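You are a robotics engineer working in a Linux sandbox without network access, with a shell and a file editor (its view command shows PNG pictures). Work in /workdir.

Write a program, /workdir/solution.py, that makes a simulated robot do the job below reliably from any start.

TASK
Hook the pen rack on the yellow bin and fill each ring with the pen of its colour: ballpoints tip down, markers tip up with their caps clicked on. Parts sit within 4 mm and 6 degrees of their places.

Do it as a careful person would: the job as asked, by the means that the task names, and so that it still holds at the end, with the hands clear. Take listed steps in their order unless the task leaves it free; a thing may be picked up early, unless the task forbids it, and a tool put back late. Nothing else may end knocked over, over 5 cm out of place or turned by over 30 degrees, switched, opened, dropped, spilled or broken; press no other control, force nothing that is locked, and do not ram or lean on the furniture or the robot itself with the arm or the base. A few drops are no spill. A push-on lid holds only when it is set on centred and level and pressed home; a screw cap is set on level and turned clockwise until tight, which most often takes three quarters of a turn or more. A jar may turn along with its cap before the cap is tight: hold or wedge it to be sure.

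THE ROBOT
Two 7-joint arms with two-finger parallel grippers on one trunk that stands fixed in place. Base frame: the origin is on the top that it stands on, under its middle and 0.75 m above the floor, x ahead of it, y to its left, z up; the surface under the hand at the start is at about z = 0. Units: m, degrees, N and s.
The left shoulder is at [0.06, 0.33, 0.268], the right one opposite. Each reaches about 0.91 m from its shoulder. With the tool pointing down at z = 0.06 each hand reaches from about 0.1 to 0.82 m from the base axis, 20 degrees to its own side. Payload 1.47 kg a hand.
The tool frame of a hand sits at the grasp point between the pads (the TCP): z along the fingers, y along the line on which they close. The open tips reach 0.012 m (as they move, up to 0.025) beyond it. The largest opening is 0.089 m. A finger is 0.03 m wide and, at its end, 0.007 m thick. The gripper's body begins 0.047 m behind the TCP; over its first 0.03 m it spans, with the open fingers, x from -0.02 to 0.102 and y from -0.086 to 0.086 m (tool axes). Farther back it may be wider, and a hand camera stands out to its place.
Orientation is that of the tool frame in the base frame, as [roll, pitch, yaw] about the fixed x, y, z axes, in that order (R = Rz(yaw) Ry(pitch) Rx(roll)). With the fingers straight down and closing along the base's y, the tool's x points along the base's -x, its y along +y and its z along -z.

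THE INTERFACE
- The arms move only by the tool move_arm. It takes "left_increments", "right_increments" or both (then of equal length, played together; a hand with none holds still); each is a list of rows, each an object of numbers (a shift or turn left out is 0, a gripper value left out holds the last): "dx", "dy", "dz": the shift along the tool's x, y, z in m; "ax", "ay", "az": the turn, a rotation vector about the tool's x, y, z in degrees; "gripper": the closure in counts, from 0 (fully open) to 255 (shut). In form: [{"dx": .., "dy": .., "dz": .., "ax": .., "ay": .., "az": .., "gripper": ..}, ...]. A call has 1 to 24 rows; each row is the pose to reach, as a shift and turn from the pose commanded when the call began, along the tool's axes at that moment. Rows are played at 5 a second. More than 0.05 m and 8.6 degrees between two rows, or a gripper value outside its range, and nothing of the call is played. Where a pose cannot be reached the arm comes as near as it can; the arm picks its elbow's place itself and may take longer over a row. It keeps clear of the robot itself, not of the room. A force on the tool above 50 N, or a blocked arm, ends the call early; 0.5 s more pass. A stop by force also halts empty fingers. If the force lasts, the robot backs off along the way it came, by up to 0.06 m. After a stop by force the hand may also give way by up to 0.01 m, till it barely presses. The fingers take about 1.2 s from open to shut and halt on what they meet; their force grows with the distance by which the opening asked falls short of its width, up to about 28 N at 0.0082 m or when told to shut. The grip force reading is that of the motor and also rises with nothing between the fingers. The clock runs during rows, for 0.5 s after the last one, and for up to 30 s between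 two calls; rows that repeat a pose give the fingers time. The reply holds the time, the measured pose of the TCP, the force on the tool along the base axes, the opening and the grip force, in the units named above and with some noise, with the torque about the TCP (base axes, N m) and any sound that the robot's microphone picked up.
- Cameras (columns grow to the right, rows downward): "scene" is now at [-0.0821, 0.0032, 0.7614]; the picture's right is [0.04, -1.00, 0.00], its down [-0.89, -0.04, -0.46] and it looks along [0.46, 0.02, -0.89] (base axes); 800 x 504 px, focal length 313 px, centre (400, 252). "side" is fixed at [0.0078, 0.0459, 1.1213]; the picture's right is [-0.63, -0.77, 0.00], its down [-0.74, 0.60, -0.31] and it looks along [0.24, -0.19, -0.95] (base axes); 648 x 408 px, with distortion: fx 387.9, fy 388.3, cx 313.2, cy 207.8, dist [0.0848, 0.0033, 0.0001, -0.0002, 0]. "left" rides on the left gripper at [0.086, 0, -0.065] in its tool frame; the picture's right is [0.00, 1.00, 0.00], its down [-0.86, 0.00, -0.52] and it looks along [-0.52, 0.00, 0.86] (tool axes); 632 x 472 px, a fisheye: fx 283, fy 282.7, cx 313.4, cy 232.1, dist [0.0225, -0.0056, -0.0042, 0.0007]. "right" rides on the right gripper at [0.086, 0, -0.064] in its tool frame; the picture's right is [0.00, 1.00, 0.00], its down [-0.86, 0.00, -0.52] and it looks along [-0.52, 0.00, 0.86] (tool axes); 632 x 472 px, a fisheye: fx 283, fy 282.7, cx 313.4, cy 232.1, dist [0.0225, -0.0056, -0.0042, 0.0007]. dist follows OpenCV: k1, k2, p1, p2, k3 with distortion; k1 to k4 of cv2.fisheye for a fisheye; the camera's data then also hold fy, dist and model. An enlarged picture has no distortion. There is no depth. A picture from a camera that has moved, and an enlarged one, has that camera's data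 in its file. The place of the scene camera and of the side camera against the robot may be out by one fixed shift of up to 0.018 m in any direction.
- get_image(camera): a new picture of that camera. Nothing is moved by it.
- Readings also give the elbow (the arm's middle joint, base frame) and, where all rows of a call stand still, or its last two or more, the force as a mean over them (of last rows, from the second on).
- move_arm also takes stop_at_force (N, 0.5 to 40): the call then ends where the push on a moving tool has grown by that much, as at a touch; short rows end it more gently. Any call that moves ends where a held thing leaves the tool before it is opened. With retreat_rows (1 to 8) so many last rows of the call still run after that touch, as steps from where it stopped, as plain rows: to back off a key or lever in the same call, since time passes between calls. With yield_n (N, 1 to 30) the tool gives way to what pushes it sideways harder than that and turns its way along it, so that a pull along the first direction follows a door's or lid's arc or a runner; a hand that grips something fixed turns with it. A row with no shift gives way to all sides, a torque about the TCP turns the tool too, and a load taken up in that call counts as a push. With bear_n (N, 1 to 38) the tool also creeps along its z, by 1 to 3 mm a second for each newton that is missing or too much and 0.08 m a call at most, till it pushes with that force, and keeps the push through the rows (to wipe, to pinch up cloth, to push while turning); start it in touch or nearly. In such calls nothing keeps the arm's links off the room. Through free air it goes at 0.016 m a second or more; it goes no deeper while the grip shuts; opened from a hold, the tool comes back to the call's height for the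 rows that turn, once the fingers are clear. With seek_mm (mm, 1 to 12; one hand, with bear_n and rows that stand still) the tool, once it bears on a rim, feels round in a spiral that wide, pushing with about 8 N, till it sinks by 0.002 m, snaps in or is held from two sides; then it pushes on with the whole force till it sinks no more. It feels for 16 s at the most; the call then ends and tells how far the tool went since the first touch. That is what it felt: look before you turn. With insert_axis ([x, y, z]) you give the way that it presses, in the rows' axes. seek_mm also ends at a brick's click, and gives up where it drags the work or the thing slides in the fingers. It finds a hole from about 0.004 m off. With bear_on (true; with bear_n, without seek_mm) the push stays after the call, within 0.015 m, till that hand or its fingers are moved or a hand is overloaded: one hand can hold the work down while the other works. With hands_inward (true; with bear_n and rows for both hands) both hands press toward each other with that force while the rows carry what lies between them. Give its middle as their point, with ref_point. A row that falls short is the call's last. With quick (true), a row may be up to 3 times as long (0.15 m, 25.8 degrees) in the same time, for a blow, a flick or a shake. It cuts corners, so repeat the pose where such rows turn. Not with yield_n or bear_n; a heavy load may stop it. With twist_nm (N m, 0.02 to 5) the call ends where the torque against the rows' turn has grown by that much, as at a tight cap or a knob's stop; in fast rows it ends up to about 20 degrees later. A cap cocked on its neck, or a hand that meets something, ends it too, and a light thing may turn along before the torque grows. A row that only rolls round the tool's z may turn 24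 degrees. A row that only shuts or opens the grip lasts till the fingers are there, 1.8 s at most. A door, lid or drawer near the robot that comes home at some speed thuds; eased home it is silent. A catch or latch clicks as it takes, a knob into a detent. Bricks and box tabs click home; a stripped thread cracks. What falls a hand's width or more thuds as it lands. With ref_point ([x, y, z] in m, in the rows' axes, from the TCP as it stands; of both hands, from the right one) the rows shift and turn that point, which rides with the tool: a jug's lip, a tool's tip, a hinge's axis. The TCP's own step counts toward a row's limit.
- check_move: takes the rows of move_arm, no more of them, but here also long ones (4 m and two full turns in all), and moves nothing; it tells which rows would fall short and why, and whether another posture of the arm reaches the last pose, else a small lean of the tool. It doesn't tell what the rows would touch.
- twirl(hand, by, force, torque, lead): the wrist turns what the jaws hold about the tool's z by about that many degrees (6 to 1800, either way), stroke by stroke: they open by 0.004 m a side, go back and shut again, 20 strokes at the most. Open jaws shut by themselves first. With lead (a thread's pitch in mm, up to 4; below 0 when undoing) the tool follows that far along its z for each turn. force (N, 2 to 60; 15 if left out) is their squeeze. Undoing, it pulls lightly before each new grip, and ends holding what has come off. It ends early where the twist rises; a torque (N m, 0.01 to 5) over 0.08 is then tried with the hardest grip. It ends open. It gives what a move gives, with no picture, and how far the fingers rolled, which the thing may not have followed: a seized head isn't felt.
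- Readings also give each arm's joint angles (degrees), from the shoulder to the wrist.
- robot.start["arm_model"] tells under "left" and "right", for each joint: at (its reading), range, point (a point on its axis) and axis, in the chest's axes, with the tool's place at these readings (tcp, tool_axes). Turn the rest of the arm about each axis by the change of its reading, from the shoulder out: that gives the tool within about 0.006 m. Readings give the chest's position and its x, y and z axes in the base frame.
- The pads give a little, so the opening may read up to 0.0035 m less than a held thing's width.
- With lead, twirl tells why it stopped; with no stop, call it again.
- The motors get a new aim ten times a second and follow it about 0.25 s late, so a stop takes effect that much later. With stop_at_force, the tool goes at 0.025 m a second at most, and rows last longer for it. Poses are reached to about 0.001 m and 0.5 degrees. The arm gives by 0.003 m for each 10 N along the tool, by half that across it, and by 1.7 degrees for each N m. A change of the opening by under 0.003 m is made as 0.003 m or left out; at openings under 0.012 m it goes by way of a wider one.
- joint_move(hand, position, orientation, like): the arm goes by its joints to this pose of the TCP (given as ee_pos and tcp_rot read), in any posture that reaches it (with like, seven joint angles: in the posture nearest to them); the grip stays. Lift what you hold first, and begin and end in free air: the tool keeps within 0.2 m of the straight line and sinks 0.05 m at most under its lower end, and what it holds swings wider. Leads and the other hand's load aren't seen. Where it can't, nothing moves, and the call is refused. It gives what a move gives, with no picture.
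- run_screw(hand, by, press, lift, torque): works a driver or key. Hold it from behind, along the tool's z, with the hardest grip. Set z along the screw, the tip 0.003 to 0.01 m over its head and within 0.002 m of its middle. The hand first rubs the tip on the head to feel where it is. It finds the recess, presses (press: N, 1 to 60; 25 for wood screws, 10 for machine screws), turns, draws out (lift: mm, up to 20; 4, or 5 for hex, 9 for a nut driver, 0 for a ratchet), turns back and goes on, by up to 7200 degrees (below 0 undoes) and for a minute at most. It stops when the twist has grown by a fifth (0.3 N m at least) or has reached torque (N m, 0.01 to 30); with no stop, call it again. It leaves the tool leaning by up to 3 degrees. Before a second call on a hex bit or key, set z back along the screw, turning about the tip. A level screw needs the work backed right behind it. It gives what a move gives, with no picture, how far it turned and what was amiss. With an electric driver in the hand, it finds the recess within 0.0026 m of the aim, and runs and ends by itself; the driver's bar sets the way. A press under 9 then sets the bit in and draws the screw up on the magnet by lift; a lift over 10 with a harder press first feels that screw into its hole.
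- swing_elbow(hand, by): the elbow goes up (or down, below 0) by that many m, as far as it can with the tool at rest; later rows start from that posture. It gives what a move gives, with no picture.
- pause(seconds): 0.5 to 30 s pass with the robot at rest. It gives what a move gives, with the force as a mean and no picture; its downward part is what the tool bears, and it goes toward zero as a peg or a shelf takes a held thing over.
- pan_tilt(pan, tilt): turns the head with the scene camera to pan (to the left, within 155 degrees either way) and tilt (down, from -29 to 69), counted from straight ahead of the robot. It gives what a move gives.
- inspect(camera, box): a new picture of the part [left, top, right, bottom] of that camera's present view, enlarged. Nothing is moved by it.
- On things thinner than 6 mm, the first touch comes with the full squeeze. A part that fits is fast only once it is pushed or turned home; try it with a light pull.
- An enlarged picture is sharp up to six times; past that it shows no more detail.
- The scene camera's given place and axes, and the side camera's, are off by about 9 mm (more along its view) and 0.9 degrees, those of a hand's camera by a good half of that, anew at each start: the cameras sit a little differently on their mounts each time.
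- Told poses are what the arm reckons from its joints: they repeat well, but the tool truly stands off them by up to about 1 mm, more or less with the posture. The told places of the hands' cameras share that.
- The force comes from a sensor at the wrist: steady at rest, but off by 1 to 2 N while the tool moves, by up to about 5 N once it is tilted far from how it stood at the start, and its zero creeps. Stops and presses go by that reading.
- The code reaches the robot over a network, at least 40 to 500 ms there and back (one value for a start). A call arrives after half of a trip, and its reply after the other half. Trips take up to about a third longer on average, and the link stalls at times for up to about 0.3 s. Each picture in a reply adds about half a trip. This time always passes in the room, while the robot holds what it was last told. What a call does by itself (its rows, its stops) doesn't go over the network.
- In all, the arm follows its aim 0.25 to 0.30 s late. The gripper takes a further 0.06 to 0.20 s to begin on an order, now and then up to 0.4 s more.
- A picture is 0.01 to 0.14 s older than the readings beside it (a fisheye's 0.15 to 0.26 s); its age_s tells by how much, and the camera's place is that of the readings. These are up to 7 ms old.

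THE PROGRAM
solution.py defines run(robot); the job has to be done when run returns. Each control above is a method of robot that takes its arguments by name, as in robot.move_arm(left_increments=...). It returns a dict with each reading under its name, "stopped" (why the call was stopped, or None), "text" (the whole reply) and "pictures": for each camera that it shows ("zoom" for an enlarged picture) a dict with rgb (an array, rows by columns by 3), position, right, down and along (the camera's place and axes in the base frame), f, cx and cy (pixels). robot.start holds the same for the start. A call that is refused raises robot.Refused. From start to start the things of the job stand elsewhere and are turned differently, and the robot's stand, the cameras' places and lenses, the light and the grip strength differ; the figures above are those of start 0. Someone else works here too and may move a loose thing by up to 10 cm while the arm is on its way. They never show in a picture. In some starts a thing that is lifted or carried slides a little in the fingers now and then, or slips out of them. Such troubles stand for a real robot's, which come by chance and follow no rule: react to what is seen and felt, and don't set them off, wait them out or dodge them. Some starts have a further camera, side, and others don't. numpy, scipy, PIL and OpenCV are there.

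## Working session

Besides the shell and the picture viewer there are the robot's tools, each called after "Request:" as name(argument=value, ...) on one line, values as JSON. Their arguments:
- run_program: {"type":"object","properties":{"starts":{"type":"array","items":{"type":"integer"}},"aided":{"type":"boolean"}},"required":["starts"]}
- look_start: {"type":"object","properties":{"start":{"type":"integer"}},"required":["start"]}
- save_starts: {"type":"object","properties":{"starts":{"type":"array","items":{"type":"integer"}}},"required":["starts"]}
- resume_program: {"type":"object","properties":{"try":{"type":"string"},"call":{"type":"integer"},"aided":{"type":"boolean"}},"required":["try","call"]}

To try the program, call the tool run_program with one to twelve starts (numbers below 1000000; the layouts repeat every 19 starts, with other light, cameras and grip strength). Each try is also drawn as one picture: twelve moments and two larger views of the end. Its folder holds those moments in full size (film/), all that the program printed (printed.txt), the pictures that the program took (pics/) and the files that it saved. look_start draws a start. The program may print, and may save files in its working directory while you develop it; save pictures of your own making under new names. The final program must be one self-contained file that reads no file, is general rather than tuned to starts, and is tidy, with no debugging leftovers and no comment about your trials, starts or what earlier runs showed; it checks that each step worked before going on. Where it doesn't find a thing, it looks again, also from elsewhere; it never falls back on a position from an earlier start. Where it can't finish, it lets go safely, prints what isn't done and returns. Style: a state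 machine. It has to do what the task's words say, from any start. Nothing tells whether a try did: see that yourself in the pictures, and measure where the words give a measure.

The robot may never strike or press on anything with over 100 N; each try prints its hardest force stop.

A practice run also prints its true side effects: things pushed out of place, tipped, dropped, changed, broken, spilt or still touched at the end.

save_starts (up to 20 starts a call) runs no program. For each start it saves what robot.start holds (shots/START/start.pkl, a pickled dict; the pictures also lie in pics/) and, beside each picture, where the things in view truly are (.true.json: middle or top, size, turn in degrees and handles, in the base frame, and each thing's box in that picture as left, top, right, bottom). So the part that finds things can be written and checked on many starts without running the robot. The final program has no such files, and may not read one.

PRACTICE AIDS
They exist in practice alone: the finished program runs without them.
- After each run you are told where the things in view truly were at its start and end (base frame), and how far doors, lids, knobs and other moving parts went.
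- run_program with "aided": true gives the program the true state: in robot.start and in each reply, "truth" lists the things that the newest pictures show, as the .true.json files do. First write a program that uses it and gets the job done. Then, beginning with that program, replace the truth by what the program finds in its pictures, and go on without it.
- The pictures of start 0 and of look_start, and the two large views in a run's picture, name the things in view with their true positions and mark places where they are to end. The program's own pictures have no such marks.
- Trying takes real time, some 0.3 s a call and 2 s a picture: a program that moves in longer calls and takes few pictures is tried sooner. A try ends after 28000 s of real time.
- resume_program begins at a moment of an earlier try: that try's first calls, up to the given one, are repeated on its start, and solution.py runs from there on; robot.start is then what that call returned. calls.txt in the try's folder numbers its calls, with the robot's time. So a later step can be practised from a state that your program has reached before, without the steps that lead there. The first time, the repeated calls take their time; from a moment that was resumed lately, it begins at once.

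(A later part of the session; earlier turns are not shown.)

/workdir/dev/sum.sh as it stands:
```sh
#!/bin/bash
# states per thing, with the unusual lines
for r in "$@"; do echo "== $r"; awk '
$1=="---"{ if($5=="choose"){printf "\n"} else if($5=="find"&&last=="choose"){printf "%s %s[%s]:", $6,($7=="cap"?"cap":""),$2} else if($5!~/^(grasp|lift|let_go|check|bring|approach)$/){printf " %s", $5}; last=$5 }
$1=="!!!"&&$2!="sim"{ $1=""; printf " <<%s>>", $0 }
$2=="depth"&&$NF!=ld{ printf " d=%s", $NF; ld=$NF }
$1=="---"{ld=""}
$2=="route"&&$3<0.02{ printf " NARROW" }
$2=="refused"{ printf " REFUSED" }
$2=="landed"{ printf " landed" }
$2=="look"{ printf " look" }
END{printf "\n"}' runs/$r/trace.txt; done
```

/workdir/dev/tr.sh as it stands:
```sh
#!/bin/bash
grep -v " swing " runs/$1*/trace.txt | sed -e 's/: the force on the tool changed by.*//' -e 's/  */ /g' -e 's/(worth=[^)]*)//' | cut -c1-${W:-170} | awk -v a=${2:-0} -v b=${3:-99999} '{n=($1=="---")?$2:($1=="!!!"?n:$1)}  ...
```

Request:
run_program(starts=[360,361,362,363,364,365,366,367,368,369,370,371])

```text
start 360: the program ran to its end; ended at 908 s after 499 calls; force stops 0; side effects: none; picture: runs/044_start360/film.png
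truly, at the start (base frame, m): pen rack middle [0.413, 0.136, 0.038], turned -99.0 degrees; permanent marker middle [0.252, 0.098, 0.009], turned 14.0 degrees; chart marker middle [0.177, -0.209, 0.008], turned -173.0 degrees; chart marker middle [0.233, -0.292, 0.008], turned 167.0 degrees; chart marker middle [0.131, 0.203, 0.009], turned -65.0 degrees; ballpoint pen middle [0.271, 0.278, 0.005], turned 167.0 degrees; ballpoint pen middle [0.196, -0.095, 0.005], turned 169.0 degrees; ballpoint pen middle [0.428, 0.298, 0.005], turned -90.0 degrees; ballpoint pen middle [0.257, -0.088, 0.005], turned 8.0 degrees; marker cap middle [0.374, -0.238, 0.021], turned 73.0 degrees; marker cap middle [0.424, -0.289, 0.021], turned -11.0 degrees; mains module middle [0.41, -0.38, 0.023], turned -90.0 degrees; jack carrier middle [0.33, -0.38, 0.023], turned -90.0 degrees; jack carrier middle [0.41, -0.45, 0.023], turned -90.0 degrees; pen bin leaflet middle [0.671, -0.231, 0.133], turned -89.0 degrees; parts bin middle [0.381, -0.086, 0.055], turned -89.0 degrees
truly, at the end (base frame, m): pen rack middle [0.387, -0.018, 0.106], turned -90.0 degrees; permanent marker middle [0.334, 0.002, 0.14], turned -148.0 degrees; chart marker middle [0.369, 0.002, 0.14], turned -106.0 degrees; chart marker middle [0.404, 0.001, 0.14], turned -85.0 degrees; chart marker middle [0.44, 0.002, 0.14], turned 93.0 degrees; ballpoint pen middle [0.338, -0.057, 0.137], turned 103.0 degrees; ballpoint pen middle [0.371, -0.06, 0.137], turned 108.0 degrees; ballpoint pen middle [0.408, -0.058, 0.137], turned 91.0 degrees; ballpoint pen middle [0.442, -0.057, 0.137], turned 117.0 degrees; marker cap middle [0.369, 0.002, 0.194], turned 144.0 degrees; marker cap middle [0.404, 0.001, 0.194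], turned 81.0 degrees
truly, parts that move: clear pen button slides from 0 (shut) to 5 (open) mm: -0 at the start, -0 to -0 on the way, -0 at the end; white pen button slides from 0 (shut) to 5 (open) mm: -0 at the start, -0 to -0 on the way, -0 at the end; cable box lid turns from 0 (shut) to 105 (open) degrees: -0 at the start, -0 to -0 on the way, -0 at the end; blue pen button slides from 0 (shut) to 5 (open) mm: -0 at the start, -0 to -0 on the way, -0 at the end; red pen button slides from 0 (shut) to 5 (open) mm: -0 at the start, -0 to -0 on the way, -0 at the end
The rack is on the bin and all pens are in it.
sim 907 s, real 1171 s, calls 499

start 361: the program ran to its end; ended at 785 s after 486 calls; force stops 0; side effects: none; picture: runs/044_start361/film.png
truly, at the start (base frame, m): pen rack middle [0.449, 0.111, 0.038], turned 84.0 degrees; permanent marker middle [0.185, 0.036, 0.009], turned 26.0 degrees; chart marker middle [0.152, -0.252, 0.008], turned 171.0 degrees; chart marker middle [0.224, -0.33, 0.008], turned -180.0 degrees; chart marker middle [0.107, 0.198, 0.009], turned -60.0 degrees; ballpoint pen middle [0.241, 0.26, 0.005], turned 179.0 degrees; ballpoint pen middle [0.141, -0.138, 0.005], turned -170.0 degrees; ballpoint pen middle [0.425, 0.26, 0.005], turned -78.0 degrees; ballpoint pen middle [0.212, -0.132, 0.005], turned -7.0 degrees; marker cap middle [0.376, -0.292, 0.021], turned 84.0 degrees; marker cap middle [0.404, -0.363, 0.021], turned -79.0 degrees; parts bin middle [0.331, -0.136, 0.055], turned -89.0 degrees; marker cap middle [0.209, -0.013, 0.01], turned 26.0 degrees; mains module middle [0.36, -0.43, 0.023], turned -90.0 degrees; cable box lid middle [0.456, -0.15, -0.001], turned to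 -0.0 degrees (shut 0.0, open 105.0); jack carrier middle [0.28, -0.43, 0.023], turned -90.0 degrees
truly, at the end (base frame, m): pen rack middle [0.331, -0.066, 0.106], turned -89.0 degrees; permanent marker middle [0.278, -0.048, 0.14], turned -53.0 degrees; chart marker middle [0.313, -0.046, 0.14], turned 107.0 degrees; chart marker middle [0.347, -0.046, 0.14], turned 92.0 degrees; chart marker middle [0.383, -0.046, 0.14], turned 107.0 degrees; ballpoint pen middle [0.278, -0.107, 0.137], turned 122.0 degrees; ballpoint pen middle [0.315, -0.108, 0.137], turned 108.0 degrees; ballpoint pen middle [0.352, -0.106, 0.137], turned 92.0 degrees; ballpoint pen middle [0.384, -0.103, 0.137], turned 136.0 degrees; marker cap middle [0.313, -0.046, 0.194], turned 127.0 degrees; marker cap middle [0.347, -0.046, 0.194], turned -5.0 degrees
truly, parts that move: cable box lid turns from 0 (shut) to 105 (open) degrees: -0 at the start, -0 to -0 on the way, -0 at the end; clear pen button slides from 0 (shut) to 5 (open) mm: -0 at the start, -0 to -0 on the way, -0 at the end; white pen button slides from 0 (shut) to 5 (open) mm: -0 at the start, -0 to -0 on the way, -0 at the end; blue pen button slides from 0 (shut) to 5 (open) mm: -0 at the start, -0 to -0 on the way, -0 at the end; red pen button slides from 0 (shut) to 5 (open) mm: -0 at the start, -0 to -0 on the way, -0 at the end
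The rack is on the bin and all pens are in it.
sim 785 s, real 1154 s, calls 486

start 362: the program ran to its end; ended at 826 s after 435 calls; force stops 0; side effects: none; picture: runs/044_start362/film.png
truly, at the start (base frame, m): pen rack middle [0.487, 0.139, 0.038], turned 98.0 degrees; permanent marker middle [0.251, 0.098, 0.009], turned 14.0 degrees; chart marker middle [0.178, -0.211, 0.008], turned 169.0 degrees; chart marker middle [0.189, -0.29, 0.008], turned 167.0 degrees; chart marker middle [0.191, 0.273, 0.009], turned -83.0 degrees; ballpoint pen middle [0.27, 0.278, 0.005], turned 161.0 degrees; ballpoint pen middle [0.186, -0.023, 0.005], turned -173.0 degrees; ballpoint pen middle [0.486, 0.3, 0.005], turned -76.0 degrees; ballpoint pen middle [0.25, -0.075, 0.005], turned -1.0 degrees; marker cap middle [0.455, -0.3, 0.021], turned -125.0 degrees; marker cap middle [0.313, -0.261, 0.021], turned -43.0 degrees; mains module middle [0.41, -0.38, 0.023], turned -90.0 degrees; parts bin middle [0.381, -0.086, 0.055], turned -89.0 degrees; jack carrier middle [0.33, -0.38, 0.023], turned -90.0 degrees; marker cap middle [0.264, 0.045, 0.01], turned 14.0 degrees; blank module middle [0.25, -0.38, 0.023], turned -90.0 degrees
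truly, at the end (base frame, m): pen rack middle [0.38, -0.016, 0.106], turned -89.0 degrees; permanent marker middle [0.328, 0.003, 0.14], turned 57.0 degrees; chart marker middle [0.362, 0.004, 0.14], turned -117.0 degrees; chart marker middle [0.397, 0.004, 0.14], turned 93.0 degrees; chart marker middle [0.432, 0.004, 0.14], turned 75.0 degrees; ballpoint pen middle [0.331, -0.055, 0.137], turned 103.0 degrees; ballpoint pen middle [0.364, -0.055, 0.137], turned 106.0 degrees; ballpoint pen middle [0.4, -0.059, 0.137], turned 91.0 degrees; ballpoint pen middle [0.436, -0.057, 0.137], turned 103.0 degrees; marker cap middle [0.362, 0.004, 0.194], turned -86.0 degrees; marker cap middle [0.397, 0.004, 0.194], turned -160.0 degrees
truly, parts that move: blue pen button slides from 0 (shut) to 5 (open) mm: -0 at the start, -0 to -0 on the way, -0 at the end; clear pen button slides from 0 (shut) to 5 (open) mm: -0 at the start, -0 to -0 on the way, -0 at the end; white pen button slides from 0 (shut) to 5 (open) mm: -0 at the start, -0 to -0 on the way, -0 at the end; red pen button slides from 0 (shut) to 5 (open) mm: -0 at the start, -0 to -0 on the way, -0 at the end; cable box lid turns from 0 (shut) to 105 (open) degrees: -0 at the start, -0 to -0 on the way, -0 at the end
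The rack is on the bin and all pens are in it.
sim 826 s, real 1057 s, calls 435

start 363: the program ran to its end; ended at 769 s after 460 calls; force stops 0; side effects: none; picture: runs/044_start363/film.png
truly, at the start (base frame, m): pen rack middle [0.54, 0.169, 0.038], turned -99.0 degrees; permanent marker middle [0.249, 0.1, 0.009], turned 4.0 degrees; chart marker middle [0.27, -0.24, 0.008], turned -173.0 degrees; chart marker middle [0.216, -0.306, 0.008], turned 99.0 degrees; chart marker middle [0.19, 0.255, 0.009], turned -74.0 degrees; ballpoint pen middle [0.274, 0.256, 0.005], turned 155.0 degrees; ballpoint pen middle [0.203, -0.119, 0.005], turned 175.0 degrees; ballpoint pen middle [0.444, 0.28, 0.005], turned -106.0 degrees; ballpoint pen middle [0.256, -0.121, 0.005], turned 1.0 degrees; marker cap middle [0.492, -0.305, 0.021], turned -34.0 degrees; marker cap middle [0.441, -0.301, 0.021], turned 6.0 degrees; parts bin middle [0.381, -0.086, 0.055], turned -89.0 degrees; marker cap middle [0.253, 0.046, 0.01], turned 4.0 degrees; clear pen button middle [0.257, -0.192, 0.005], slid to -0.0 (shut 0.0, open 0.005); jack carrier middle [0.33, -0.38, 0.023], turned -90.0 degrees; mains module middle [0.41, -0.38, 0.023], turned -90.0 degrees
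truly, at the end (base frame, m): pen rack middle [0.381, -0.019, 0.106], turned -89.0 degrees; permanent marker middle [0.328, 0.001, 0.14], turned -14.0 degrees; chart marker middle [0.362, 0.0, 0.14], turned -119.0 degrees; chart marker middle [0.398, 0.002, 0.14], turned -87.0 degrees; chart marker middle [0.432, 0.001, 0.14], turned 105.0 degrees; ballpoint pen middle [0.332, -0.059, 0.137], turned 121.0 degrees; ballpoint pen middle [0.367, -0.06, 0.137], turned 106.0 degrees; ballpoint pen middle [0.399, -0.057, 0.137], turned 94.0 degrees; ballpoint pen middle [0.436, -0.06, 0.137], turned 76.0 degrees; marker cap middle [0.362, 0.0, 0.194], turned -40.0 degrees; marker cap middle [0.398, 0.002, 0.194], turned 56.0 degrees
truly, parts that move: clear pen button slides from 0 (shut) to 5 (open) mm: -0 at the start, -0 to -0 on the way, -0 at the end; blue pen button slides from 0 (shut) to 5 (open) mm: -0 at the start, -0 to -0 on the way, -0 at the end; white pen button slides from 0 (shut) to 5 (open) mm: -0 at the start, -0 to -0 on the way, -0 at the end; red pen button slides from 0 (shut) to 5 (open) mm: -0 at the start, -0 to -0 on the way, -0 at the end; cable box lid turns from 0 (shut) to 105 (open) degrees: -0 at the start, -0 to -0 on the way, -0 at the end
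The rack is on the bin and all pens are in it.
sim 769 s, real 1021 s, calls 460

start 364: the program ran to its end; ended at 762 s after 512 calls; force stops 0; side effects: none; picture: runs/044_start364/film.png
truly, at the start (base frame, m): pen rack middle [0.454, 0.133, 0.038], turned -102.0 degrees; permanent marker middle [0.248, 0.108, 0.009], turned 6.0 degrees; chart marker middle [0.196, -0.233, 0.008], turned 172.0 degrees; chart marker middle [0.26, -0.298, 0.008], turned 178.0 degrees; chart marker middle [0.17, 0.228, 0.009], turned -80.0 degrees; ballpoint pen middle [0.298, 0.201, 0.005], turned -172.0 degrees; ballpoint pen middle [0.187, -0.046, 0.005], turned 176.0 degrees; ballpoint pen middle [0.427, 0.291, 0.005], turned -88.0 degrees; ballpoint pen middle [0.244, -0.109, 0.005], turned 2.0 degrees; marker cap middle [0.413, -0.281, 0.021], turned -5.0 degrees; marker cap middle [0.347, -0.246, 0.021], turned 115.0 degrees; parts bin middle [0.381, -0.086, 0.055], turned -89.0 degrees; mains module middle [0.41, -0.38, 0.023], turned -90.0 degrees; jack carrier middle [0.33, -0.38, 0.023], turned -90.0 degrees; marker cap middle [0.254, 0.054, 0.01], turned 6.0 degrees; clear pen button middle [0.247, -0.18, 0.005], slid to -0.0 (shut 0.0, open 0.005)
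truly, at the end (base frame, m): pen rack middle [0.381, -0.017, 0.106], turned -89.0 degrees; permanent marker middle [0.328, 0.002, 0.14], turned -148.0 degrees; chart marker middle [0.362, 0.002, 0.14], turned 106.0 degrees; chart marker middle [0.397, 0.003, 0.14], turned 93.0 degrees; chart marker middle [0.433, 0.004, 0.14], turned 109.0 degrees; ballpoint pen middle [0.331, -0.056, 0.137], turned 106.0 degrees; ballpoint pen middle [0.366, -0.055, 0.137], turned 110.0 degrees; ballpoint pen middle [0.401, -0.057, 0.137], turned 107.0 degrees; ballpoint pen middle [0.437, -0.054, 0.137], turned 106.0 degrees; marker cap middle [0.362, 0.002, 0.194], turned 71.0 degrees; marker cap middle [0.397, 0.003, 0.194], turned 132.0 degrees
truly, parts that move: clear pen button slides from 0 (shut) to 5 (open) mm: -0 at the start, -0 to -0 on the way, -0 at the end; white pen button slides from 0 (shut) to 5 (open) mm: -0 at the start, -0 to -0 on the way, -0 at the end; red pen button slides from 0 (shut) to 5 (open) mm: -0 at the start, -0 to -0 on the way, -0 at the end; cable box lid turns from 0 (shut) to 105 (open) degrees: -0 at the start, -0 to -0 on the way, -0 at the end; blue pen button slides from 0 (shut) to 5 (open) mm: -0 at the start, -0 to -0 on the way, -0 at the end
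The rack is on the bin and all pens are in it.
sim 762 s, real 1164 s, calls 512

start 365: the program ran to its end; ended at 623 s after 431 calls; force stops 0; side effects: none; picture: runs/044_start365/film.png
truly, at the start (base frame, m): pen rack middle [0.448, 0.149, 0.038], turned 117.0 degrees; permanent marker middle [0.242, 0.104, 0.009], turned 17.0 degrees; chart marker middle [0.27, -0.243, 0.008], turned -175.0 degrees; chart marker middle [0.257, -0.285, 0.008], turned -179.0 degrees; chart marker middle [0.204, 0.3, 0.009], turned -91.0 degrees; ballpoint pen middle [0.303, 0.232, 0.005], turned -171.0 degrees; ballpoint pen middle [0.2, -0.078, 0.005], turned -179.0 degrees; ballpoint pen middle [0.456, 0.308, 0.005], turned -87.0 degrees; ballpoint pen middle [0.241, -0.129, 0.005], turned 1.0 degrees; marker cap middle [0.474, -0.267, 0.021], turned 60.0 degrees; marker cap middle [0.488, -0.187, 0.021], turned 7.0 degrees; parts bin middle [0.381, -0.086, 0.055], turned -89.0 degrees; marker cap middle [0.258, 0.052, 0.01], turned 17.0 degrees; clear pen button middle [0.244, -0.199, 0.005], slid to -0.0 (shut 0.0, open 0.005); jack carrier middle [0.33, -0.38, 0.023], turned -90.0 degrees; mains module middle [0.41, -0.38, 0.023], turned -90.0 degrees
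truly, at the end (base frame, m): pen rack middle [0.38, -0.015, 0.106], turned -88.0 degrees; permanent marker middle [0.327, 0.004, 0.14], turned 61.0 degrees; chart marker middle [0.361, 0.004, 0.14], turned -117.0 degrees; chart marker middle [0.396, 0.005, 0.14], turned -88.0 degrees; chart marker middle [0.431, 0.006, 0.14], turned 86.0 degrees; ballpoint pen middle [0.332, -0.058, 0.137], turned 113.0 degrees; ballpoint pen middle [0.363, -0.058, 0.137], turned 107.0 degrees; ballpoint pen middle [0.401, -0.054, 0.137], turned 108.0 degrees; ballpoint pen middle [0.435, -0.056, 0.137], turned 91.0 degrees; marker cap middle [0.361, 0.004, 0.194], turned 52.0 degrees; marker cap middle [0.396, 0.005, 0.194], turned 37.0 degrees
truly, parts that move: clear pen button slides from 0 (shut) to 5 (open) mm: -0 at the start, -0 to -0 on the way, -0 at the end; white pen button slides from 0 (shut) to 5 (open) mm: -0 at the start, -0 to -0 on the way, -0 at the end; cable box lid turns from 0 (shut) to 105 (open) degrees: -0 at the start, -0 to -0 on the way, -0 at the end; red pen button slides from 0 (shut) to 5 (open) mm: -0 at the start, -0 to -0 on the way, -0 at the end; blue pen button slides from 0 (shut) to 5 (open) mm: -0 at the start, -0 to -0 on the way, -0 at the end
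The rack is on the bin and all pens are in it.
sim 623 s, real 908 s, calls 431

start 366: the program ran to its end; ended at 697 s after 421 calls; force stops 0; side effects: none; picture: runs/044_start366/film.png
truly, at the start (base frame, m): pen rack middle [0.518, 0.539, 0.038], turned -84.0 degrees; permanent marker middle [0.246, 0.502, 0.009], turned 16.0 degrees; chart marker middle [0.189, 0.199, 0.008], turned 170.0 degrees; chart marker middle [0.206, 0.089, 0.008], turned 179.0 degrees; chart marker middle [0.108, 0.651, 0.009], turned -104.0 degrees; ballpoint pen middle [0.281, 0.69, 0.005], turned 154.0 degrees; ballpoint pen middle [0.211, 0.339, 0.005], turned -176.0 degrees; ballpoint pen middle [0.437, 0.697, 0.005], turned -101.0 degrees; ballpoint pen middle [0.253, 0.309, 0.005], turned -7.0 degrees; marker cap middle [0.361, 0.154, 0.021], turned -79.0 degrees; marker cap middle [0.422, 0.095, 0.021], turned 140.0 degrees; mains module middle [0.41, 0.02, 0.023], turned -90.0 degrees; jack carrier middle [0.33, 0.02, 0.023], turned -90.0 degrees; jack carrier middle [0.41, -0.05, 0.023], turned -90.0 degrees; fuse module middle [0.33, -0.05, 0.023], turned -90.0 degrees; blank module middle [0.25, 0.02, 0.023], turned -90.0 degrees
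truly, at the end (base frame, m): pen rack middle [0.382, 0.381, 0.106], turned -89.0 degrees; permanent marker middle [0.329, 0.4, 0.14], turned 31.0 degrees; chart marker middle [0.364, 0.4, 0.14], turned 102.0 degrees; chart marker middle [0.399, 0.4, 0.14], turned 92.0 degrees; chart marker middle [0.435, 0.402, 0.14], turned -74.0 degrees; ballpoint pen middle [0.333, 0.339, 0.137], turned 106.0 degrees; ballpoint pen middle [0.366, 0.338, 0.137], turned 91.0 degrees; ballpoint pen middle [0.402, 0.343, 0.137], turned 93.0 degrees; ballpoint pen middle [0.437, 0.339, 0.137], turned 73.0 degrees; marker cap middle [0.364, 0.4, 0.194], turned -152.0 degrees; marker cap middle [0.399, 0.4, 0.194], turned 141.0 degrees
truly, parts that move: blue pen button slides from 0 (shut) to 5 (open) mm: -0 at the start, -0 to -0 on the way, -0 at the end; white pen button slides from 0 (shut) to 5 (open) mm: -0 at the start, -0 to -0 on the way, -0 at the end; cable box lid turns from 0 (shut) to 105 (open) degrees: -0 at the start, -0 to -0 on the way, -0 at the end; clear pen button slides from 0 (shut) to 5 (open) mm: -0 at the start, -0 to -0 on the way, -0 at the end; red pen button slides from 0 (shut) to 5 (open) mm: -0 at the start, -0 to -0 on the way, -0 at the end
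The rack is on the bin and all pens are in it.
sim 697 s, real 969 s, calls 421

start 367: the program ran to its end; ended at 924 s after 552 calls; force stops 0; side effects: none; picture: runs/044_start367/film.png
truly, at the start (base frame, m): pen rack middle [0.438, 0.136, 0.038], turned -80.0 degrees; permanent marker middle [0.245, 0.102, 0.009], turned 21.0 degrees; chart marker middle [0.164, -0.204, 0.008], turned 179.0 degrees; chart marker middle [0.218, -0.25, 0.008], turned 176.0 degrees; chart marker middle [0.175, 0.29, 0.009], turned -97.0 degrees; ballpoint pen middle [0.304, 0.271, 0.005], turned 169.0 degrees; ballpoint pen middle [0.188, -0.05, 0.005], turned -162.0 degrees; ballpoint pen middle [0.475, 0.301, 0.005], turned -111.0 degrees; ballpoint pen middle [0.254, -0.106, 0.005], turned -13.0 degrees; marker cap middle [0.406, -0.249, 0.021], turned 41.0 degrees; marker cap middle [0.487, -0.275, 0.021], turned 121.0 degrees; parts bin middle [0.381, -0.086, 0.055], turned -89.0 degrees; marker cap middle [0.265, 0.052, 0.01], turned 21.0 degrees; mains module middle [0.41, -0.38, 0.023], turned -90.0 degrees; jack carrier middle [0.33, -0.38, 0.023], turned -90.0 degrees; blank module middle [0.25, -0.38, 0.023], turned -90.0 degrees
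truly, at the end (base frame, m): pen rack middle [0.38, -0.018, 0.106], turned -90.0 degrees; permanent marker middle [0.328, 0.001, 0.14], turned -58.0 degrees; chart marker middle [0.362, 0.001, 0.14], turned -117.0 degrees; chart marker middle [0.396, 0.002, 0.14], turned -89.0 degrees; chart marker middle [0.432, 0.002, 0.14], turned 96.0 degrees; ballpoint pen middle [0.327, -0.057, 0.137], turned 120.0 degrees; ballpoint pen middle [0.365, -0.06, 0.137], turned 106.0 degrees; ballpoint pen middle [0.401, -0.058, 0.137], turned 90.0 degrees; ballpoint pen middle [0.434, -0.055, 0.137], turned 149.0 degrees; marker cap middle [0.362, 0.001, 0.194], turned 78.0 degrees; marker cap middle [0.396, 0.002, 0.194], turned 155.0 degrees
truly, parts that move: white pen button slides from 0 (shut) to 5 (open) mm: -0 at the start, -0 to -0 on the way, -0 at the end; cable box lid turns from 0 (shut) to 105 (open) degrees: -0 at the start, -0 to -0 on the way, -0 at the end; clear pen button slides from 0 (shut) to 5 (open) mm: -0 at the start, -0 to -0 on the way, -0 at the end; blue pen button slides from 0 (shut) to 5 (open) mm: -0 at the start, -0 to -0 on the way, -0 at the end; red pen button slides from 0 (shut) to 5 (open) mm: -0 at the start, -0 to -0 on the way, -0 at the end
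The rack is on the bin and all pens are in it.
sim 923 s, real 1310 s, calls 552

start 368: the program ran to its end; ended at 673 s after 439 calls; force stops 0; side effects: none; picture: runs/044_start368/film.png
truly, at the start (base frame, m): pen rack middle [0.489, 0.131, 0.038], turned -97.0 degrees; permanent marker middle [0.247, 0.105, 0.009], turned 16.0 degrees; chart marker middle [0.176, -0.222, 0.008], turned -180.0 degrees; chart marker middle [0.2, -0.274, 0.008], turned 176.0 degrees; chart marker middle [0.081, 0.206, 0.009], turned -134.0 degrees; ballpoint pen middle [0.301, 0.296, 0.005], turned -166.0 degrees; ballpoint pen middle [0.194, -0.058, 0.005], turned 175.0 degrees; ballpoint pen middle [0.465, 0.29, 0.005], turned -47.0 degrees; ballpoint pen middle [0.264, -0.092, 0.005], turned 7.0 degrees; marker cap middle [0.507, -0.342, 0.021], turned 93.0 degrees; marker cap middle [0.392, -0.254, 0.021], turned -145.0 degrees; parts bin middle [0.381, -0.086, 0.055], turned -89.0 degrees; mains module middle [0.41, -0.38, 0.023], turned -90.0 degrees; jack carrier middle [0.33, -0.38, 0.023], turned -90.0 degrees; clear pen button middle [0.274, -0.162, 0.005], slid to -0.0 (shut 0.0, open 0.005); blank module middle [0.25, -0.38, 0.023], turned -90.0 degrees
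truly, at the end (base frame, m): pen rack middle [0.38, -0.019, 0.106], turned -89.0 degrees; permanent marker middle [0.327, 0.0, 0.14], turned -29.0 degrees; chart marker middle [0.362, 0.0, 0.14], turned 106.0 degrees; chart marker middle [0.398, 0.001, 0.14], turned 90.0 degrees; chart marker middle [0.432, 0.002, 0.14], turned 110.0 degrees; ballpoint pen middle [0.329, -0.057, 0.137], turned 121.0 degrees; ballpoint pen middle [0.363, -0.058, 0.137], turned 104.0 degrees; ballpoint pen middle [0.4, -0.057, 0.137], turned 106.0 degrees; ballpoint pen middle [0.435, -0.056, 0.137], turned 102.0 degrees; marker cap middle [0.362, 0.0, 0.194], turned 138.0 degrees; marker cap middle [0.398, 0.001, 0.194], turned -98.0 degrees
truly, parts that move: clear pen button slides from 0 (shut) to 5 (open) mm: -0 at the start, -0 to -0 on the way, -0 at the end; blue pen button slides from 0 (shut) to 5 (open) mm: -0 at the start, -0 to -0 on the way, -0 at the end; white pen button slides from 0 (shut) to 5 (open) mm: -0 at the start, -0 to -0 on the way, -0 at the end; cable box lid turns from 0 (shut) to 105 (open) degrees: -0 at the start, -0 to -0 on the way, -0 at the end; red pen button slides from 0 (shut) to 5 (open) mm: -0 at the start, -0 to -0 on the way, -0 at the end
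The rack is on the bin and all pens are in it.
sim 673 s, real 998 s, calls 439

start 369: the program ran to its end; ended at 719 s after 472 calls; force stops 0; side effects: none; picture: runs/044_start369/film.png
truly, at the start (base frame, m): pen rack middle [0.45, 0.544, 0.038], turned -97.0 degrees; permanent marker middle [0.239, 0.505, 0.009], turned 26.0 degrees; chart marker middle [0.203, 0.175, 0.008], turned 175.0 degrees; chart marker middle [0.277, 0.101, 0.008], turned 129.0 degrees; chart marker middle [0.133, 0.635, 0.009], turned -113.0 degrees; ballpoint pen middle [0.277, 0.667, 0.005], turned 164.0 degrees; ballpoint pen middle [0.191, 0.301, 0.005], turned 165.0 degrees; ballpoint pen middle [0.404, 0.672, 0.005], turned -112.0 degrees; ballpoint pen middle [0.267, 0.337, 0.005], turned 5.0 degrees; marker cap middle [0.311, 0.152, 0.021], turned -150.0 degrees; marker cap middle [0.4, 0.12, 0.021], turned -176.0 degrees; mains module middle [0.41, 0.02, 0.023], turned -90.0 degrees; jack carrier middle [0.33, 0.02, 0.023], turned -90.0 degrees; jack carrier middle [0.41, -0.05, 0.023], turned -90.0 degrees; fuse module middle [0.33, -0.05, 0.023], turned -90.0 degrees; blank module middle [0.25, 0.02, 0.023], turned -90.0 degrees
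truly, at the end (base frame, m): pen rack middle [0.417, 0.384, 0.106], turned -89.0 degrees; permanent marker middle [0.364, 0.402, 0.14], turned 15.0 degrees; chart marker middle [0.398, 0.404, 0.14], turned 106.0 degrees; chart marker middle [0.433, 0.405, 0.14], turned 90.0 degrees; chart marker middle [0.469, 0.405, 0.14], turned -73.0 degrees; ballpoint pen middle [0.368, 0.344, 0.137], turned 107.0 degrees; ballpoint pen middle [0.401, 0.345, 0.137], turned 91.0 degrees; ballpoint pen middle [0.435, 0.342, 0.137], turned 77.0 degrees; ballpoint pen middle [0.474, 0.343, 0.137], turned 75.0 degrees; marker cap middle [0.398, 0.404, 0.194], turned -103.0 degrees; marker cap middle [0.433, 0.404, 0.194], turned -131.0 degrees
truly, parts that move: blue pen button slides from 0 (shut) to 5 (open) mm: -0 at the start, -0 to -0 on the way, -0 at the end; cable box lid turns from 0 (shut) to 105 (open) degrees: -0 at the start, -0 to -0 on the way, -0 at the end; clear pen button slides from 0 (shut) to 5 (open) mm: -0 at the start, -0 to -0 on the way, -0 at the end; white pen button slides from 0 (shut) to 5 (open) mm: -0 at the start, -0 to -0 on the way, -0 at the end; red pen button slides from 0 (shut) to 5 (open) mm: -0 at the start, -0 to -0 on the way, -0 at the end
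rack: it is not in the fingers
The rack is on the bin and all pens are in it.
sim 719 s, real 1113 s, calls 472

start 370: the program ran to its end; ended at 836 s after 511 calls; force stops 0; side effects: none; picture: runs/044_start370/film.png
truly, at the start (base frame, m): pen rack middle [0.435, 0.176, 0.038], turned -91.0 degrees; permanent marker middle [0.239, 0.145, 0.009], turned 10.0 degrees; chart marker middle [0.206, -0.205, 0.008], turned 179.0 degrees; chart marker middle [0.249, -0.256, 0.008], turned -179.0 degrees; chart marker middle [0.18, 0.34, 0.009], turned -100.0 degrees; ballpoint pen middle [0.282, 0.244, 0.005], turned -178.0 degrees; ballpoint pen middle [0.178, -0.006, 0.005], turned 165.0 degrees; ballpoint pen middle [0.494, 0.332, 0.005], turned -96.0 degrees; ballpoint pen middle [0.261, -0.089, 0.005], turned 10.0 degrees; marker cap middle [0.5, 0.026, 0.021], turned 41.0 degrees; marker cap middle [0.41, -0.241, 0.021], turned -41.0 degrees; parts bin middle [0.381, -0.036, 0.055], turned -89.0 degrees; mains module middle [0.41, -0.33, 0.023], turned -90.0 degrees; cable box lid middle [0.506, -0.05, -0.001], turned to -0.0 degrees (shut 0.0, open 105.0); clear pen button middle [0.275, -0.158, 0.005], slid to -0.0 (shut 0.0, open 0.005); jack carrier middle [0.33, -0.33, 0.023], turned -90.0 degrees
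truly, at the end (base frame, m): pen rack middle [0.417, 0.034, 0.106], turned -90.0 degrees; permanent marker middle [0.364, 0.054, 0.14], turned -151.0 degrees; chart marker middle [0.399, 0.055, 0.14], turned -120.0 degrees; chart marker middle [0.434, 0.055, 0.14], turned -90.0 degrees; chart marker middle [0.47, 0.055, 0.14], turned -134.0 degrees; ballpoint pen middle [0.366, -0.004, 0.137], turned 121.0 degrees; ballpoint pen middle [0.4, -0.008, 0.137], turned 107.0 degrees; ballpoint pen middle [0.436, -0.003, 0.137], turned 118.0 degrees; ballpoint pen middle [0.473, -0.007, 0.137], turned 102.0 degrees; marker cap middle [0.399, 0.055, 0.194], turned 71.0 degrees; marker cap middle [0.434, 0.055, 0.194], turned -25.0 degrees
truly, parts that move: cable box lid turns from 0 (shut) to 105 (open) degrees: -0 at the start, -0 to -0 on the way, -0 at the end; clear pen button slides from 0 (shut) to 5 (open) mm: -0 at the start, -0 to -0 on the way, -0 at the end; white pen button slides from 0 (shut) to 5 (open) mm: -0 at the start, -0 to -0 on the way, -0 at the end; red pen button slides from 0 (shut) to 5 (open) mm: -0 at the start, -0 to -0 on the way, -0 at the end; blue pen button slides from 0 (shut) to 5 (open) mm: -0 at the start, -0 to -0 on the way, -0 at the end; shavings drawer slides from 0 (shut) to 55 (open) mm: 0 at the start, 0 to 0 on the way, 0 at the end
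The rack is on the bin and all pens are in it.
sim 836 s, real 1143 s, calls 511

start 371: the program ran to its end; ended at 684 s after 438 calls; force stops 0; side effects: none; picture: runs/044_start371/film.png
truly, at the start (base frame, m): pen rack middle [0.384, 0.102, 0.038], turned 105.0 degrees; permanent marker middle [0.184, 0.052, 0.009], turned 19.0 degrees; chart marker middle [0.218, -0.295, 0.008], turned -173.0 degrees; chart marker middle [0.211, -0.345, 0.008], turned 177.0 degrees; chart marker middle [0.068, 0.194, 0.009], turned -132.0 degrees; ballpoint pen middle [0.228, 0.202, 0.005], turned 168.0 degrees; ballpoint pen middle [0.14, -0.194, 0.005], turned 168.0 degrees; ballpoint pen middle [0.358, 0.25, 0.005], turned -64.0 degrees; ballpoint pen middle [0.21, -0.131, 0.005], turned 12.0 degrees; marker cap middle [0.43, -0.324, 0.021], turned -180.0 degrees; marker cap middle [0.337, -0.286, 0.021], turned 93.0 degrees; mains module middle [0.36, -0.43, 0.023], turned -90.0 degrees; jack carrier middle [0.28, -0.43, 0.023], turned -90.0 degrees; parts bin middle [0.331, -0.136, 0.055], turned -89.0 degrees; blank module middle [0.2, -0.43, 0.023], turned -90.0 degrees; jack carrier middle [0.36, -0.5, 0.023], turned -90.0 degrees
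truly, at the end (base frame, m): pen rack middle [0.329, -0.067, 0.106], turned -89.0 degrees; permanent marker middle [0.277, -0.047, 0.14], turned -44.0 degrees; chart marker middle [0.311, -0.047, 0.14], turned -123.0 degrees; chart marker middle [0.346, -0.047, 0.14], turned 91.0 degrees; chart marker middle [0.381, -0.046, 0.14], turned -108.0 degrees; ballpoint pen middle [0.278, -0.106, 0.137], turned 103.0 degrees; ballpoint pen middle [0.315, -0.109, 0.137], turned 106.0 degrees; ballpoint pen middle [0.348, -0.106, 0.137], turned 106.0 degrees; ballpoint pen middle [0.384, -0.108, 0.137], turned 101.0 degrees; marker cap middle [0.311, -0.047, 0.194], turned -134.0 degrees; marker cap middle [0.346, -0.047, 0.194], turned 147.0 degrees
truly, parts that move: cable box lid turns from 0 (shut) to 105 (open) degrees: -0 at the start, -0 to -0 on the way, -0 at the end; blue pen button slides from 0 (shut) to 5 (open) mm: -0 at the start, -0 to -0 on the way, -0 at the end; clear pen button slides from 0 (shut) to 5 (open) mm: -0 at the start, -0 to -0 on the way, -0 at the end; white pen button slides from 0 (shut) to 5 (open) mm: -0 at the start, -0 to -0 on the way, -0 at the end; red pen button slides from 0 (shut) to 5 (open) mm: -0 at the start, -0 to -0 on the way, -0 at the end
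The rack is on the bin and all pens are in it.
sim 684 s, real 949 s, calls 438
```

```bash
cd /workdir; dev/sum.sh $(ls runs | grep ^044) | grep -v ": examine insert d=0.0[34][0-9]*$\|: examine press$\|: examine hook$\|survey sweep look$\|finish report << The rack\|: examine drag find examine insert d=0.0[34][0-9]*$" | cut -c1-300
```

```text
== 044_start360
black [54]: examine set_down find examine insert d=0.0006 d=0.0427
orange [137]: examine set_down REFUSED REFUSED find examine REFUSED insert d=0.0425
blue [376]: examine find look find look find look find look find look find examine insert d=0.0184 d=0.0435
== 044_start361
black [55]: examine insert d=-0.0004 d=0.0417
red [260]: examine set_down find examine insert d=0.0401
clear [410]: examine drag find examine REFUSED insert d=0.0401
== 044_start362
purple cap[238]: examine REFUSED press
blue [340]: examine insert d=0.0203 d=0.0407
clear [375]: examine drag find examine REFUSED REFUSED insert d=0.0403
== 044_start363
clear [376]: examine find examine drag find examine REFUSED insert d=0.0400
== 044_start364
black [54]: examine REFUSED REFUSED REFUSED insert d=0.0424
orange [125]: examine REFUSED insert d=0.0421
red [253]: examine insert d=0.0165 d=0.0410
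clear [356]: examine find examine find peer find examine find examine find peer find peer find peer find peer find look find examine find examine find examine find examine drag find examine insert d=0.0406
== 044_start365
black [55]: examine REFUSED insert d=-0.0009 d=0.0416
orange [121]: examine insert insert d=0.0425
purple [168]: examine insert insert d=0.0430
blue [335]: examine insert d=0.0161 d=0.0402
clear [371]: examine find examine find peer find examine REFUSED insert d=0.0393
== 044_start366
red [239]: examine find examine insert d=0.0408
blue [321]: examine insert d=0.0161 d=0.0403
clear [356]: examine find examine set_down find examine insert d=0.0401
== 044_start367
black [54]: examine REFUSED REFUSED REFUSED REFUSED REFUSED REFUSED REFUSED REFUSED REFUSED REFUSED REFUSED REFUSED REFUSED REFUSED REFUSED set_down find examine insert d=-0.0003 d=0.0418
teal [133]: look find look find look find look find look find look find examine insert d=0.0412
orange [180]: examine set_down REFUSED REFUSED find examine REFUSED REFUSED insert d=0.0419
blue [422]: examine set_down find examine insert d=0.0404
clear [487]: examine drag find examine insert d=0.0154 d=0.0401
== 044_start368
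black [53]: examine REFUSED insert d=0.0419
== 044_start369
rack [28]: examine << rack: it is not in the fingers>> recover find look find look find examine hook
black [71]: examine set_down find examine insert d=-0.0004 d=0.0414
white [300]: put_off
blue [300]: look find look find look find look find look find examine insert d=0.0404
clear [340]: put_off
white [340]: examine set_down find examine insert d=0.0399
clear [399]: peer nudge find examine insert d=0.0404
== 044_start370
black [54]: examine insert d=-0.0024 d=0.0396
teal [85]: examine set_down find examine REFUSED insert d=0.0417
purple [183]: examine find examine insert d=0.0419
orange cap[222]: put_off
orange cap[252]: peer nudge find examine press
white [339]: examine insert d=0.0149 d=0.0392
blue [373]: examine set_down find examine insert d=0.0403
clear [441]: peer nudge find examine insert d=0.0397
== 044_start371
clear [370]: peer find examine drag find examine insert d=0.0403
```

```bash
cd /workdir; W=200 dev/tr.sh 044_start364 355 490 | grep -v "route\|swing\|find clear\|approach clear" | cut -c1-150; W=200 dev/tr.sh 044_start360 375 412 | grep -v "route\|swing" | cut -c1-200
```

```text
 356 rack <[381.9 -27.4 114. ] rv[ 0. 0. -88.8] yaw-88.8> 0.8101 0.9562
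 356 check <[ 1.5 -0.9 0.8] rv[0. 1.2 0.3] yaw0.3> 0.7186
--- 356 t=515 real=833,64,223M choose blue right
 356 sighting <[541. -66.1 5.2] rv[ 0. 0. -68.] yaw-68.0> 0.7223 (np.float64(14.051352563911966), 'right', 'relay')
--- 359 t=521 real=840,65,223M examine clear right
 363 rest <[ 555.4 -206.3 5.2] rv[ 0. 0. 90.6] yaw90.6> [0.4563 0.4044 0.2778 0.4098]
 363 rims 0.2222
 363 match [0.9314] 0.2778
 363 sighting <[ 559.6 -124.2 5.2] rv[ 0. 0. 100.] yaw100.0> 0.7475 (np.float64(3.447984778904692), 'right', 0)
--- 365 t=528 real=853,67,223M examine clear right
 369 rest <[555.3 13.2 5.2] rv[ -0. -0. -90.4] yaw-90.4> [0.3059 0.3653 0.3699 0.3059]
 369 rims 0.0667
 369 match [0.9158] 0.4333
 369 sighting <[574.9 30.8 5.2] rv[ -0. -0. -160.] yaw-160.0> 0.7318 []
--- 369 t=531 real=860,68,223M peer clear right
 375 rest <[482.7 24.5 5.2] rv[ 0. 0. -15.7] yaw-15.7> [0.1233 0.1397 0.1341 0.1017]
 375 rims 0.1111
 375 rest <[423.5 18.8 5.2] rv[ 0. 0. -7.3] yaw-7.3> [0.2129 0.2192 0.2237 0.2146]
 375 rims 0.3333
 375 rest <[455.6 19.5 5.2] rv[0. 0. 0.4] yaw0.4> [0.4338 0.4475 0.4475 0.4521]
 375 rims 0.3556
 375 match [0.6417 0.6372 0.8790] 0.1444
 375 sighting <[ 558.5 -226.2 5.2] rv[ 0. 0. 168.] yaw168.0> 0.7155 (np.float64(2.4974768308138975), 'right', 0)
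--- 377 t=546 real=882,71,223M examine clear right
 381 rest <[ 448.4 -220.1 5.2] rv[0. 0. 0.1] yaw0.1> [0.4703 0.4658 0.4612 0.4612]
 381 rims 0.2444
 381 match [0.8790] 0.2556
 381 sighting <[ 218.9 -502.6 5.2] rv[ 0. 0. 36.] yaw36.0> 0.7322 (np.float64(1.542241871239342), 'right', 16)
--- 383 t=554 real=895,73,223M examine clear right
 385 match [] 1.0000
 385 sighting <[459. 29.9 5.2] rv[ 0. 0. -88.] yaw-88.0> 0.6681 []
--- 385 t=555 real=899,74,223M peer clear right
 390 match [] 1.0000
 390 sighting <[499. 10.5 5.2] rv[ 0. 0. 164.] yaw164.0> 0.6654 []
--- 390 t=562 real=909,75,223M peer clear right
 402 match [] 1.0000
 402 sighting <[586.2 95.9 5.2] rv[ 0. 0. -84.] yaw-84.0> 0.6889 []
--- 402 t=585 real=933,76,223M peer clear left
 402 sighting <[467.9 -68.6 5.2] rv[ 0. 0. -84.] yaw-84.0> 0.6630 []
--- 402 t=585 real=933,76,223M peer clear left
 406 match [] 1.0000
 406 look at [ 0.45 -0.1 0. ]
 409 sighting <[ 285.5 -413.1 5.2] rv[ 0. 0. -4.] yaw-4.0> 0.6494 (np.float64(1.8640287246103862), 'right', 16)
--- 418 t=610 real=963,78,223M examine clear right
 420 match [] 1.0000
 420 sighting <[ 393.4 -334.4 5.2] rv[ -0. -0. -168.] yaw-168.0> 0.6448 (np.float64(2.0013592345989286), 'right', 9)
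--- 424 t=619 real=976,80,223M examine clear right
 426 match [] 1.0000
 426 sighting <[239.4 -40.8 5.2] rv[ 0. 0. -88.] yaw-88.0> 0.8311 (np.float64(3.9445868327680786), 'right', 16)
--- 428 t=625 real=985,82,223M examine clear right
 432 rest <[243.4 -45.6 5.2] rv[ 0. 0. -88.5] yaw-88.5> [0.7534 0.7580 0.7580 0.7489]
 432 rims 0.8444
 432 match [0.8277] -0.2580
 432 sighting <[243.4 -45.6 5.2] rv[ 0. 0. -88.5] yaw-88.5> 1.0000 (np.float64(12.88358248209267), 'left', 'rake')
--- 444 t=649 real=1018,85,223M examine clear left
 448 rest <[244.8 -45.7 5.2] rv[ 0. 0. -89.3] yaw-89.3> [0.5525 0.5434 0.5616 0.5662]
 448 rims 0.7111
 448 rest <[244.8 -45.7 5.2] rv[ 0. 0. -89.3] yaw-89.3> [0.3014 0.5525 0.5708 0.5434]
 448 rims 0.7333
 448 match [0.8338 0.9779] -0.0708
 448 grip (kind=rake opening=0.0200 cost=0.0000) <[69.5 14.1 24.1] rv[-115.8 115.8 21.5] yaw-90.0>
--- 448 t=652 real=1024,87,223M grasp clear left
 451 stopped stopped in row 6 (left hand)
 451 touch 0.0008
--- 452 t=660 real=1031,87,223M drag clear left
 454 sighting <[205.2 -45.7 6. ] rv[ 0. 0. -89.3] yaw-89.3> 1.0000 (np.float64(3.899197848801681), 'right', 0)
--- 469 t=694 real=1067,92,223M examine clear right
 473 rest <[202.4 -47.3 5.2] rv[ 0. 0. -88.6] yaw-88.6> [0.7626 0.7626 0.7626 0.7671]
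 473 rims 0.9333
 473 match [0.9756] -0.2671
 473 grip (kind=0 opening=0.0235 cost=0.0000) <[67. 0. 20.2] rv[180. 0. 0.] yaw0.0>
--- 473 t=696 real=1073,93,223M grasp clear right
 476 stopped stopped in row 6 (right hand)
 476 touch 0.0005
--- 478 t=705 real=1080,93,223M lift clear right
 478 lift 0.0915 [0. 0. 0.]
--- 479 t=707 real=1082,93,223M bring clear right
 479 deliveries [(cost=1.8328 hand=right choice=-103.8178) (cost=2.5198 hand=right choice=-58.8178) (cost=3.1483 hand=right choice=-58.8178)]
--- 490 t=732 real=1123,102,223M insert clear right
 376 rack <[388.5 -27.7 114. ] rv[ 0. 0. -89.7] yaw-89.7> 0.7912 0.9333
 376 check <[ 0.9 -0.6 -0.1] rv[ 0. -1.9 0.9] yaw0.9> 0.7260
--- 376 t=686 real=934,73,226M choose white right
--- 376 t=686 real=934,73,226M find blue right
--- 376 t=686 real=935,73,226M approach blue right
 376 sighting <[492.7 297.8 5.2] rv[ 0. 0. 180.] yaw180.0> 0.8305 (np.float64(2.2549751360976957), 'right', 16)
--- 380 t=696 real=943,74,226M examine blue right
 384 rest <[494.4 297.7 5.2] rv[ -0. -0. -180.] yaw-180.0> [0.6712 0.6804 0.6712 0.6758 0.5068 0.4977 0.5068 0.5023]
 384 rims 0.4222
 384 match [0.8360] 0.0778
--- 384 t=699 real=951,75,226M find blue right
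 384 look at [ 0.7 -0.1 0. ]
--- 384 t=699 real=951,75,226M find blue right
 384 look at [ 0.75 -0.25 0. ]
--- 384 t=699 real=951,75,226M find blue right
 384 look at [ 0.4 -0.2 0. ]
--- 389 t=708 real=960,76,226M find blue right
 389 look at [ 0.05 -0.35 0. ]
--- 389 t=708 real=961,76,226M find blue right
 389 look at [ 0.5 -0.5 0. ]
--- 393 t=714 real=969,77,226M find blue right
--- 393 t=714 real=969,77,226M approach blue right
 393 sighting <[494.9 296. 5.2] rv[ 0. 0. 180.] yaw180.0> 0.8478 (np.float64(2.1129722874756), 'right', 16)
--- 397 t=722 real=976,78,226M examine blue right
 401 rest <[494.4 297.7 5.2] rv[ -0. -0. -179.9] yaw-179.9> [0.6895 0.6849 0.6849 0.6849 0.4977 0.4886 0.5068 0.5023]
 401 rims 0.6000
 401 match [0.7621] -0.1300
 401 grip (kind=16 opening=0.0235 cost=0.6000) <[73.7 0. 23.4] rv[178.2 0. -25.1] yaw0.0>
--- 401 t=726 real=982,80,226M grasp blue right
 404 stopped stopped in row 6 (right hand)
 404 touch 0.0010
--- 406 t=738 real=991,80,226M lift blue right
 406 lift 0.2519 [0. 0. 0.]
--- 407 t=740 real=993,80,226M bring blue right
 407 deliveries [(cost=0.4848 hand=right choice=-74.7496) (cost=0.5103 hand=right choice=-74.7496) (cost=0.5383 hand=right choice=-89.7496)]
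--- 410 t=747 real=1001,80,226M insert blue right
 412 rack <[388.3 -28. 114. ] rv[ 0. 0. -89.6] yaw-89.6> 0.7563 0.9417
 412 hold <[0.4 0.1 0.2] rv[-0.1 0.3 -0.4] yaw-0.4> [0.6620 0.7023 0.7023]
```

```bash
cd /workdir; awk '$1>=62 && $1<=95 || ($1=="---" && $2>=62 && $2<=95)' runs/044_start367/trace.txt | cut -c1-190 | head -70
```

```text
    62 stopped stopped in row 7 (right hand): the force on the tool changed by as much as was asked; the commanded pose now lies on the row's line, as far along as the tool got
    62 touch 0.0005
--- 64 t=114 real=225,20,270M lift black right
    64 lift 0.0285 [0. 0. 0.]
--- 65 t=117 real=228,20,270M bring black right
    65 deliveries [(cost=1.0713 hand=right choice=141.3319)]
    65 route 0.0300 2
    66 swing right [-1. -0.  1.  0. -0.  0. -0.] 118.8000
    67 swing right [ 0. -0. -0. -0.  0. -0. -0.] 120.3000
    68 refused [ 65.  18.  30. 114. -48. 100. 149.] [ 77.  36.  26. 102. -69. 126. 147.]
    69 refused [ 65.  18.  30. 114. -48. 100. 149.] [ 71.  27.  28. 108. -58. 113. 148.]
    70 swing right [-0.  0.  0.  0. -0.  0.  0.] 122.0000
    71 refused [ 68.  23.  29. 111. -53. 106. 149.] [ 71.  27.  28. 108. -58. 113. 148.]
    71 route 0.0300 1
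    72 refused [ 68.  23.  29. 111. -53. 106. 149.] [ 77.  36.  26. 102. -69. 126. 147.]
    73 refused [ 68.  23.  29. 111. -53. 106. 149.] [ 77.  36.  26. 102. -69. 126. 147.]
    74 refused [ 68.  23.  29. 111. -53. 106. 149.] [ 71.  27.  28. 108. -58. 113. 148.]
    74 route 0.0300 1
    75 refused [ 68.  23.  29. 111. -53. 106. 149.] [ 77.  36.  26. 102. -69. 126. 147.]
    76 refused [ 68.  23.  29. 111. -53. 106. 149.] [ 77.  36.  26. 102. -69. 126. 147.]
    77 refused [ 68.  23.  29. 111. -53. 106. 149.] [ 71.  27.  28. 108. -58. 113. 148.]
    77 route 0.0300 1
    78 refused [ 68.  23.  29. 111. -53. 106. 149.] [ 77.  36.  26. 102. -69. 126. 147.]
    79 refused [ 68.  23.  29. 111. -53. 106. 149.] [ 77.  36.  26. 102. -69. 126. 147.]
    80 refused [ 68.  23.  29. 111. -53. 106. 149.] [ 71.  27.  28. 108. -58. 113. 148.]
    80 route 0.0300 1
    81 refused [ 68.  23.  29. 111. -53. 106. 149.] [ 77.  36.  26. 102. -69. 126. 147.]
    82 refused [ 68.  23.  29. 111. -53. 106. 149.] [ 77.  36.  26. 102. -69. 126. 147.]
    83 refused [ 68.  23.  29. 111. -53. 106. 149.] [ 71.  27.  28. 108. -58. 113. 148.]
--- 83 t=122 real=243,20,270M set_down black right
    83 route 0.0300 3
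    84 swing right [-1.  0.  1. -0. -0.  0.  0.] 132.6000
    85 swing right [ 1. -0. -1.  0.  0. -0. -0.] 134.9000
    86 swing right [ 1. -0. -1. -0.  0.  0. -0.] 136.2000
    87 swing right [-0. -0.  0.  0. -0. -0. -0.] 137.5000
    87 set down <[379.1 176.6   9.2] rv[  0.    0.  -35.6] yaw-35.6> 1.8405
    89 stopped stopped in row 16 (right hand): the force on the tool changed by as much as was asked; the commanded pose now lies on the row's line, as far along as the tool got
--- 92 t=148 real=281,26,270M find black right
--- 92 t=148 real=281,26,270M approach black right
    92 sighting <[379.1 176.6   9.2] rv[  0.    0.  -35.6] yaw-35.6> 1.0000 (np.float64(1.3984650048645804), 'left', 0)
    92 route 0.0300 2
    93 swing right [-1.  0.  1. -0. -0. -0.  0.] 151.5000
    94 swing right [-0.  0.  0.  0.  0. -0.  0.] 153.8000
    95 swing right [ 0.  0. -0. -0.  0.  0.  0.] 156.1000
```

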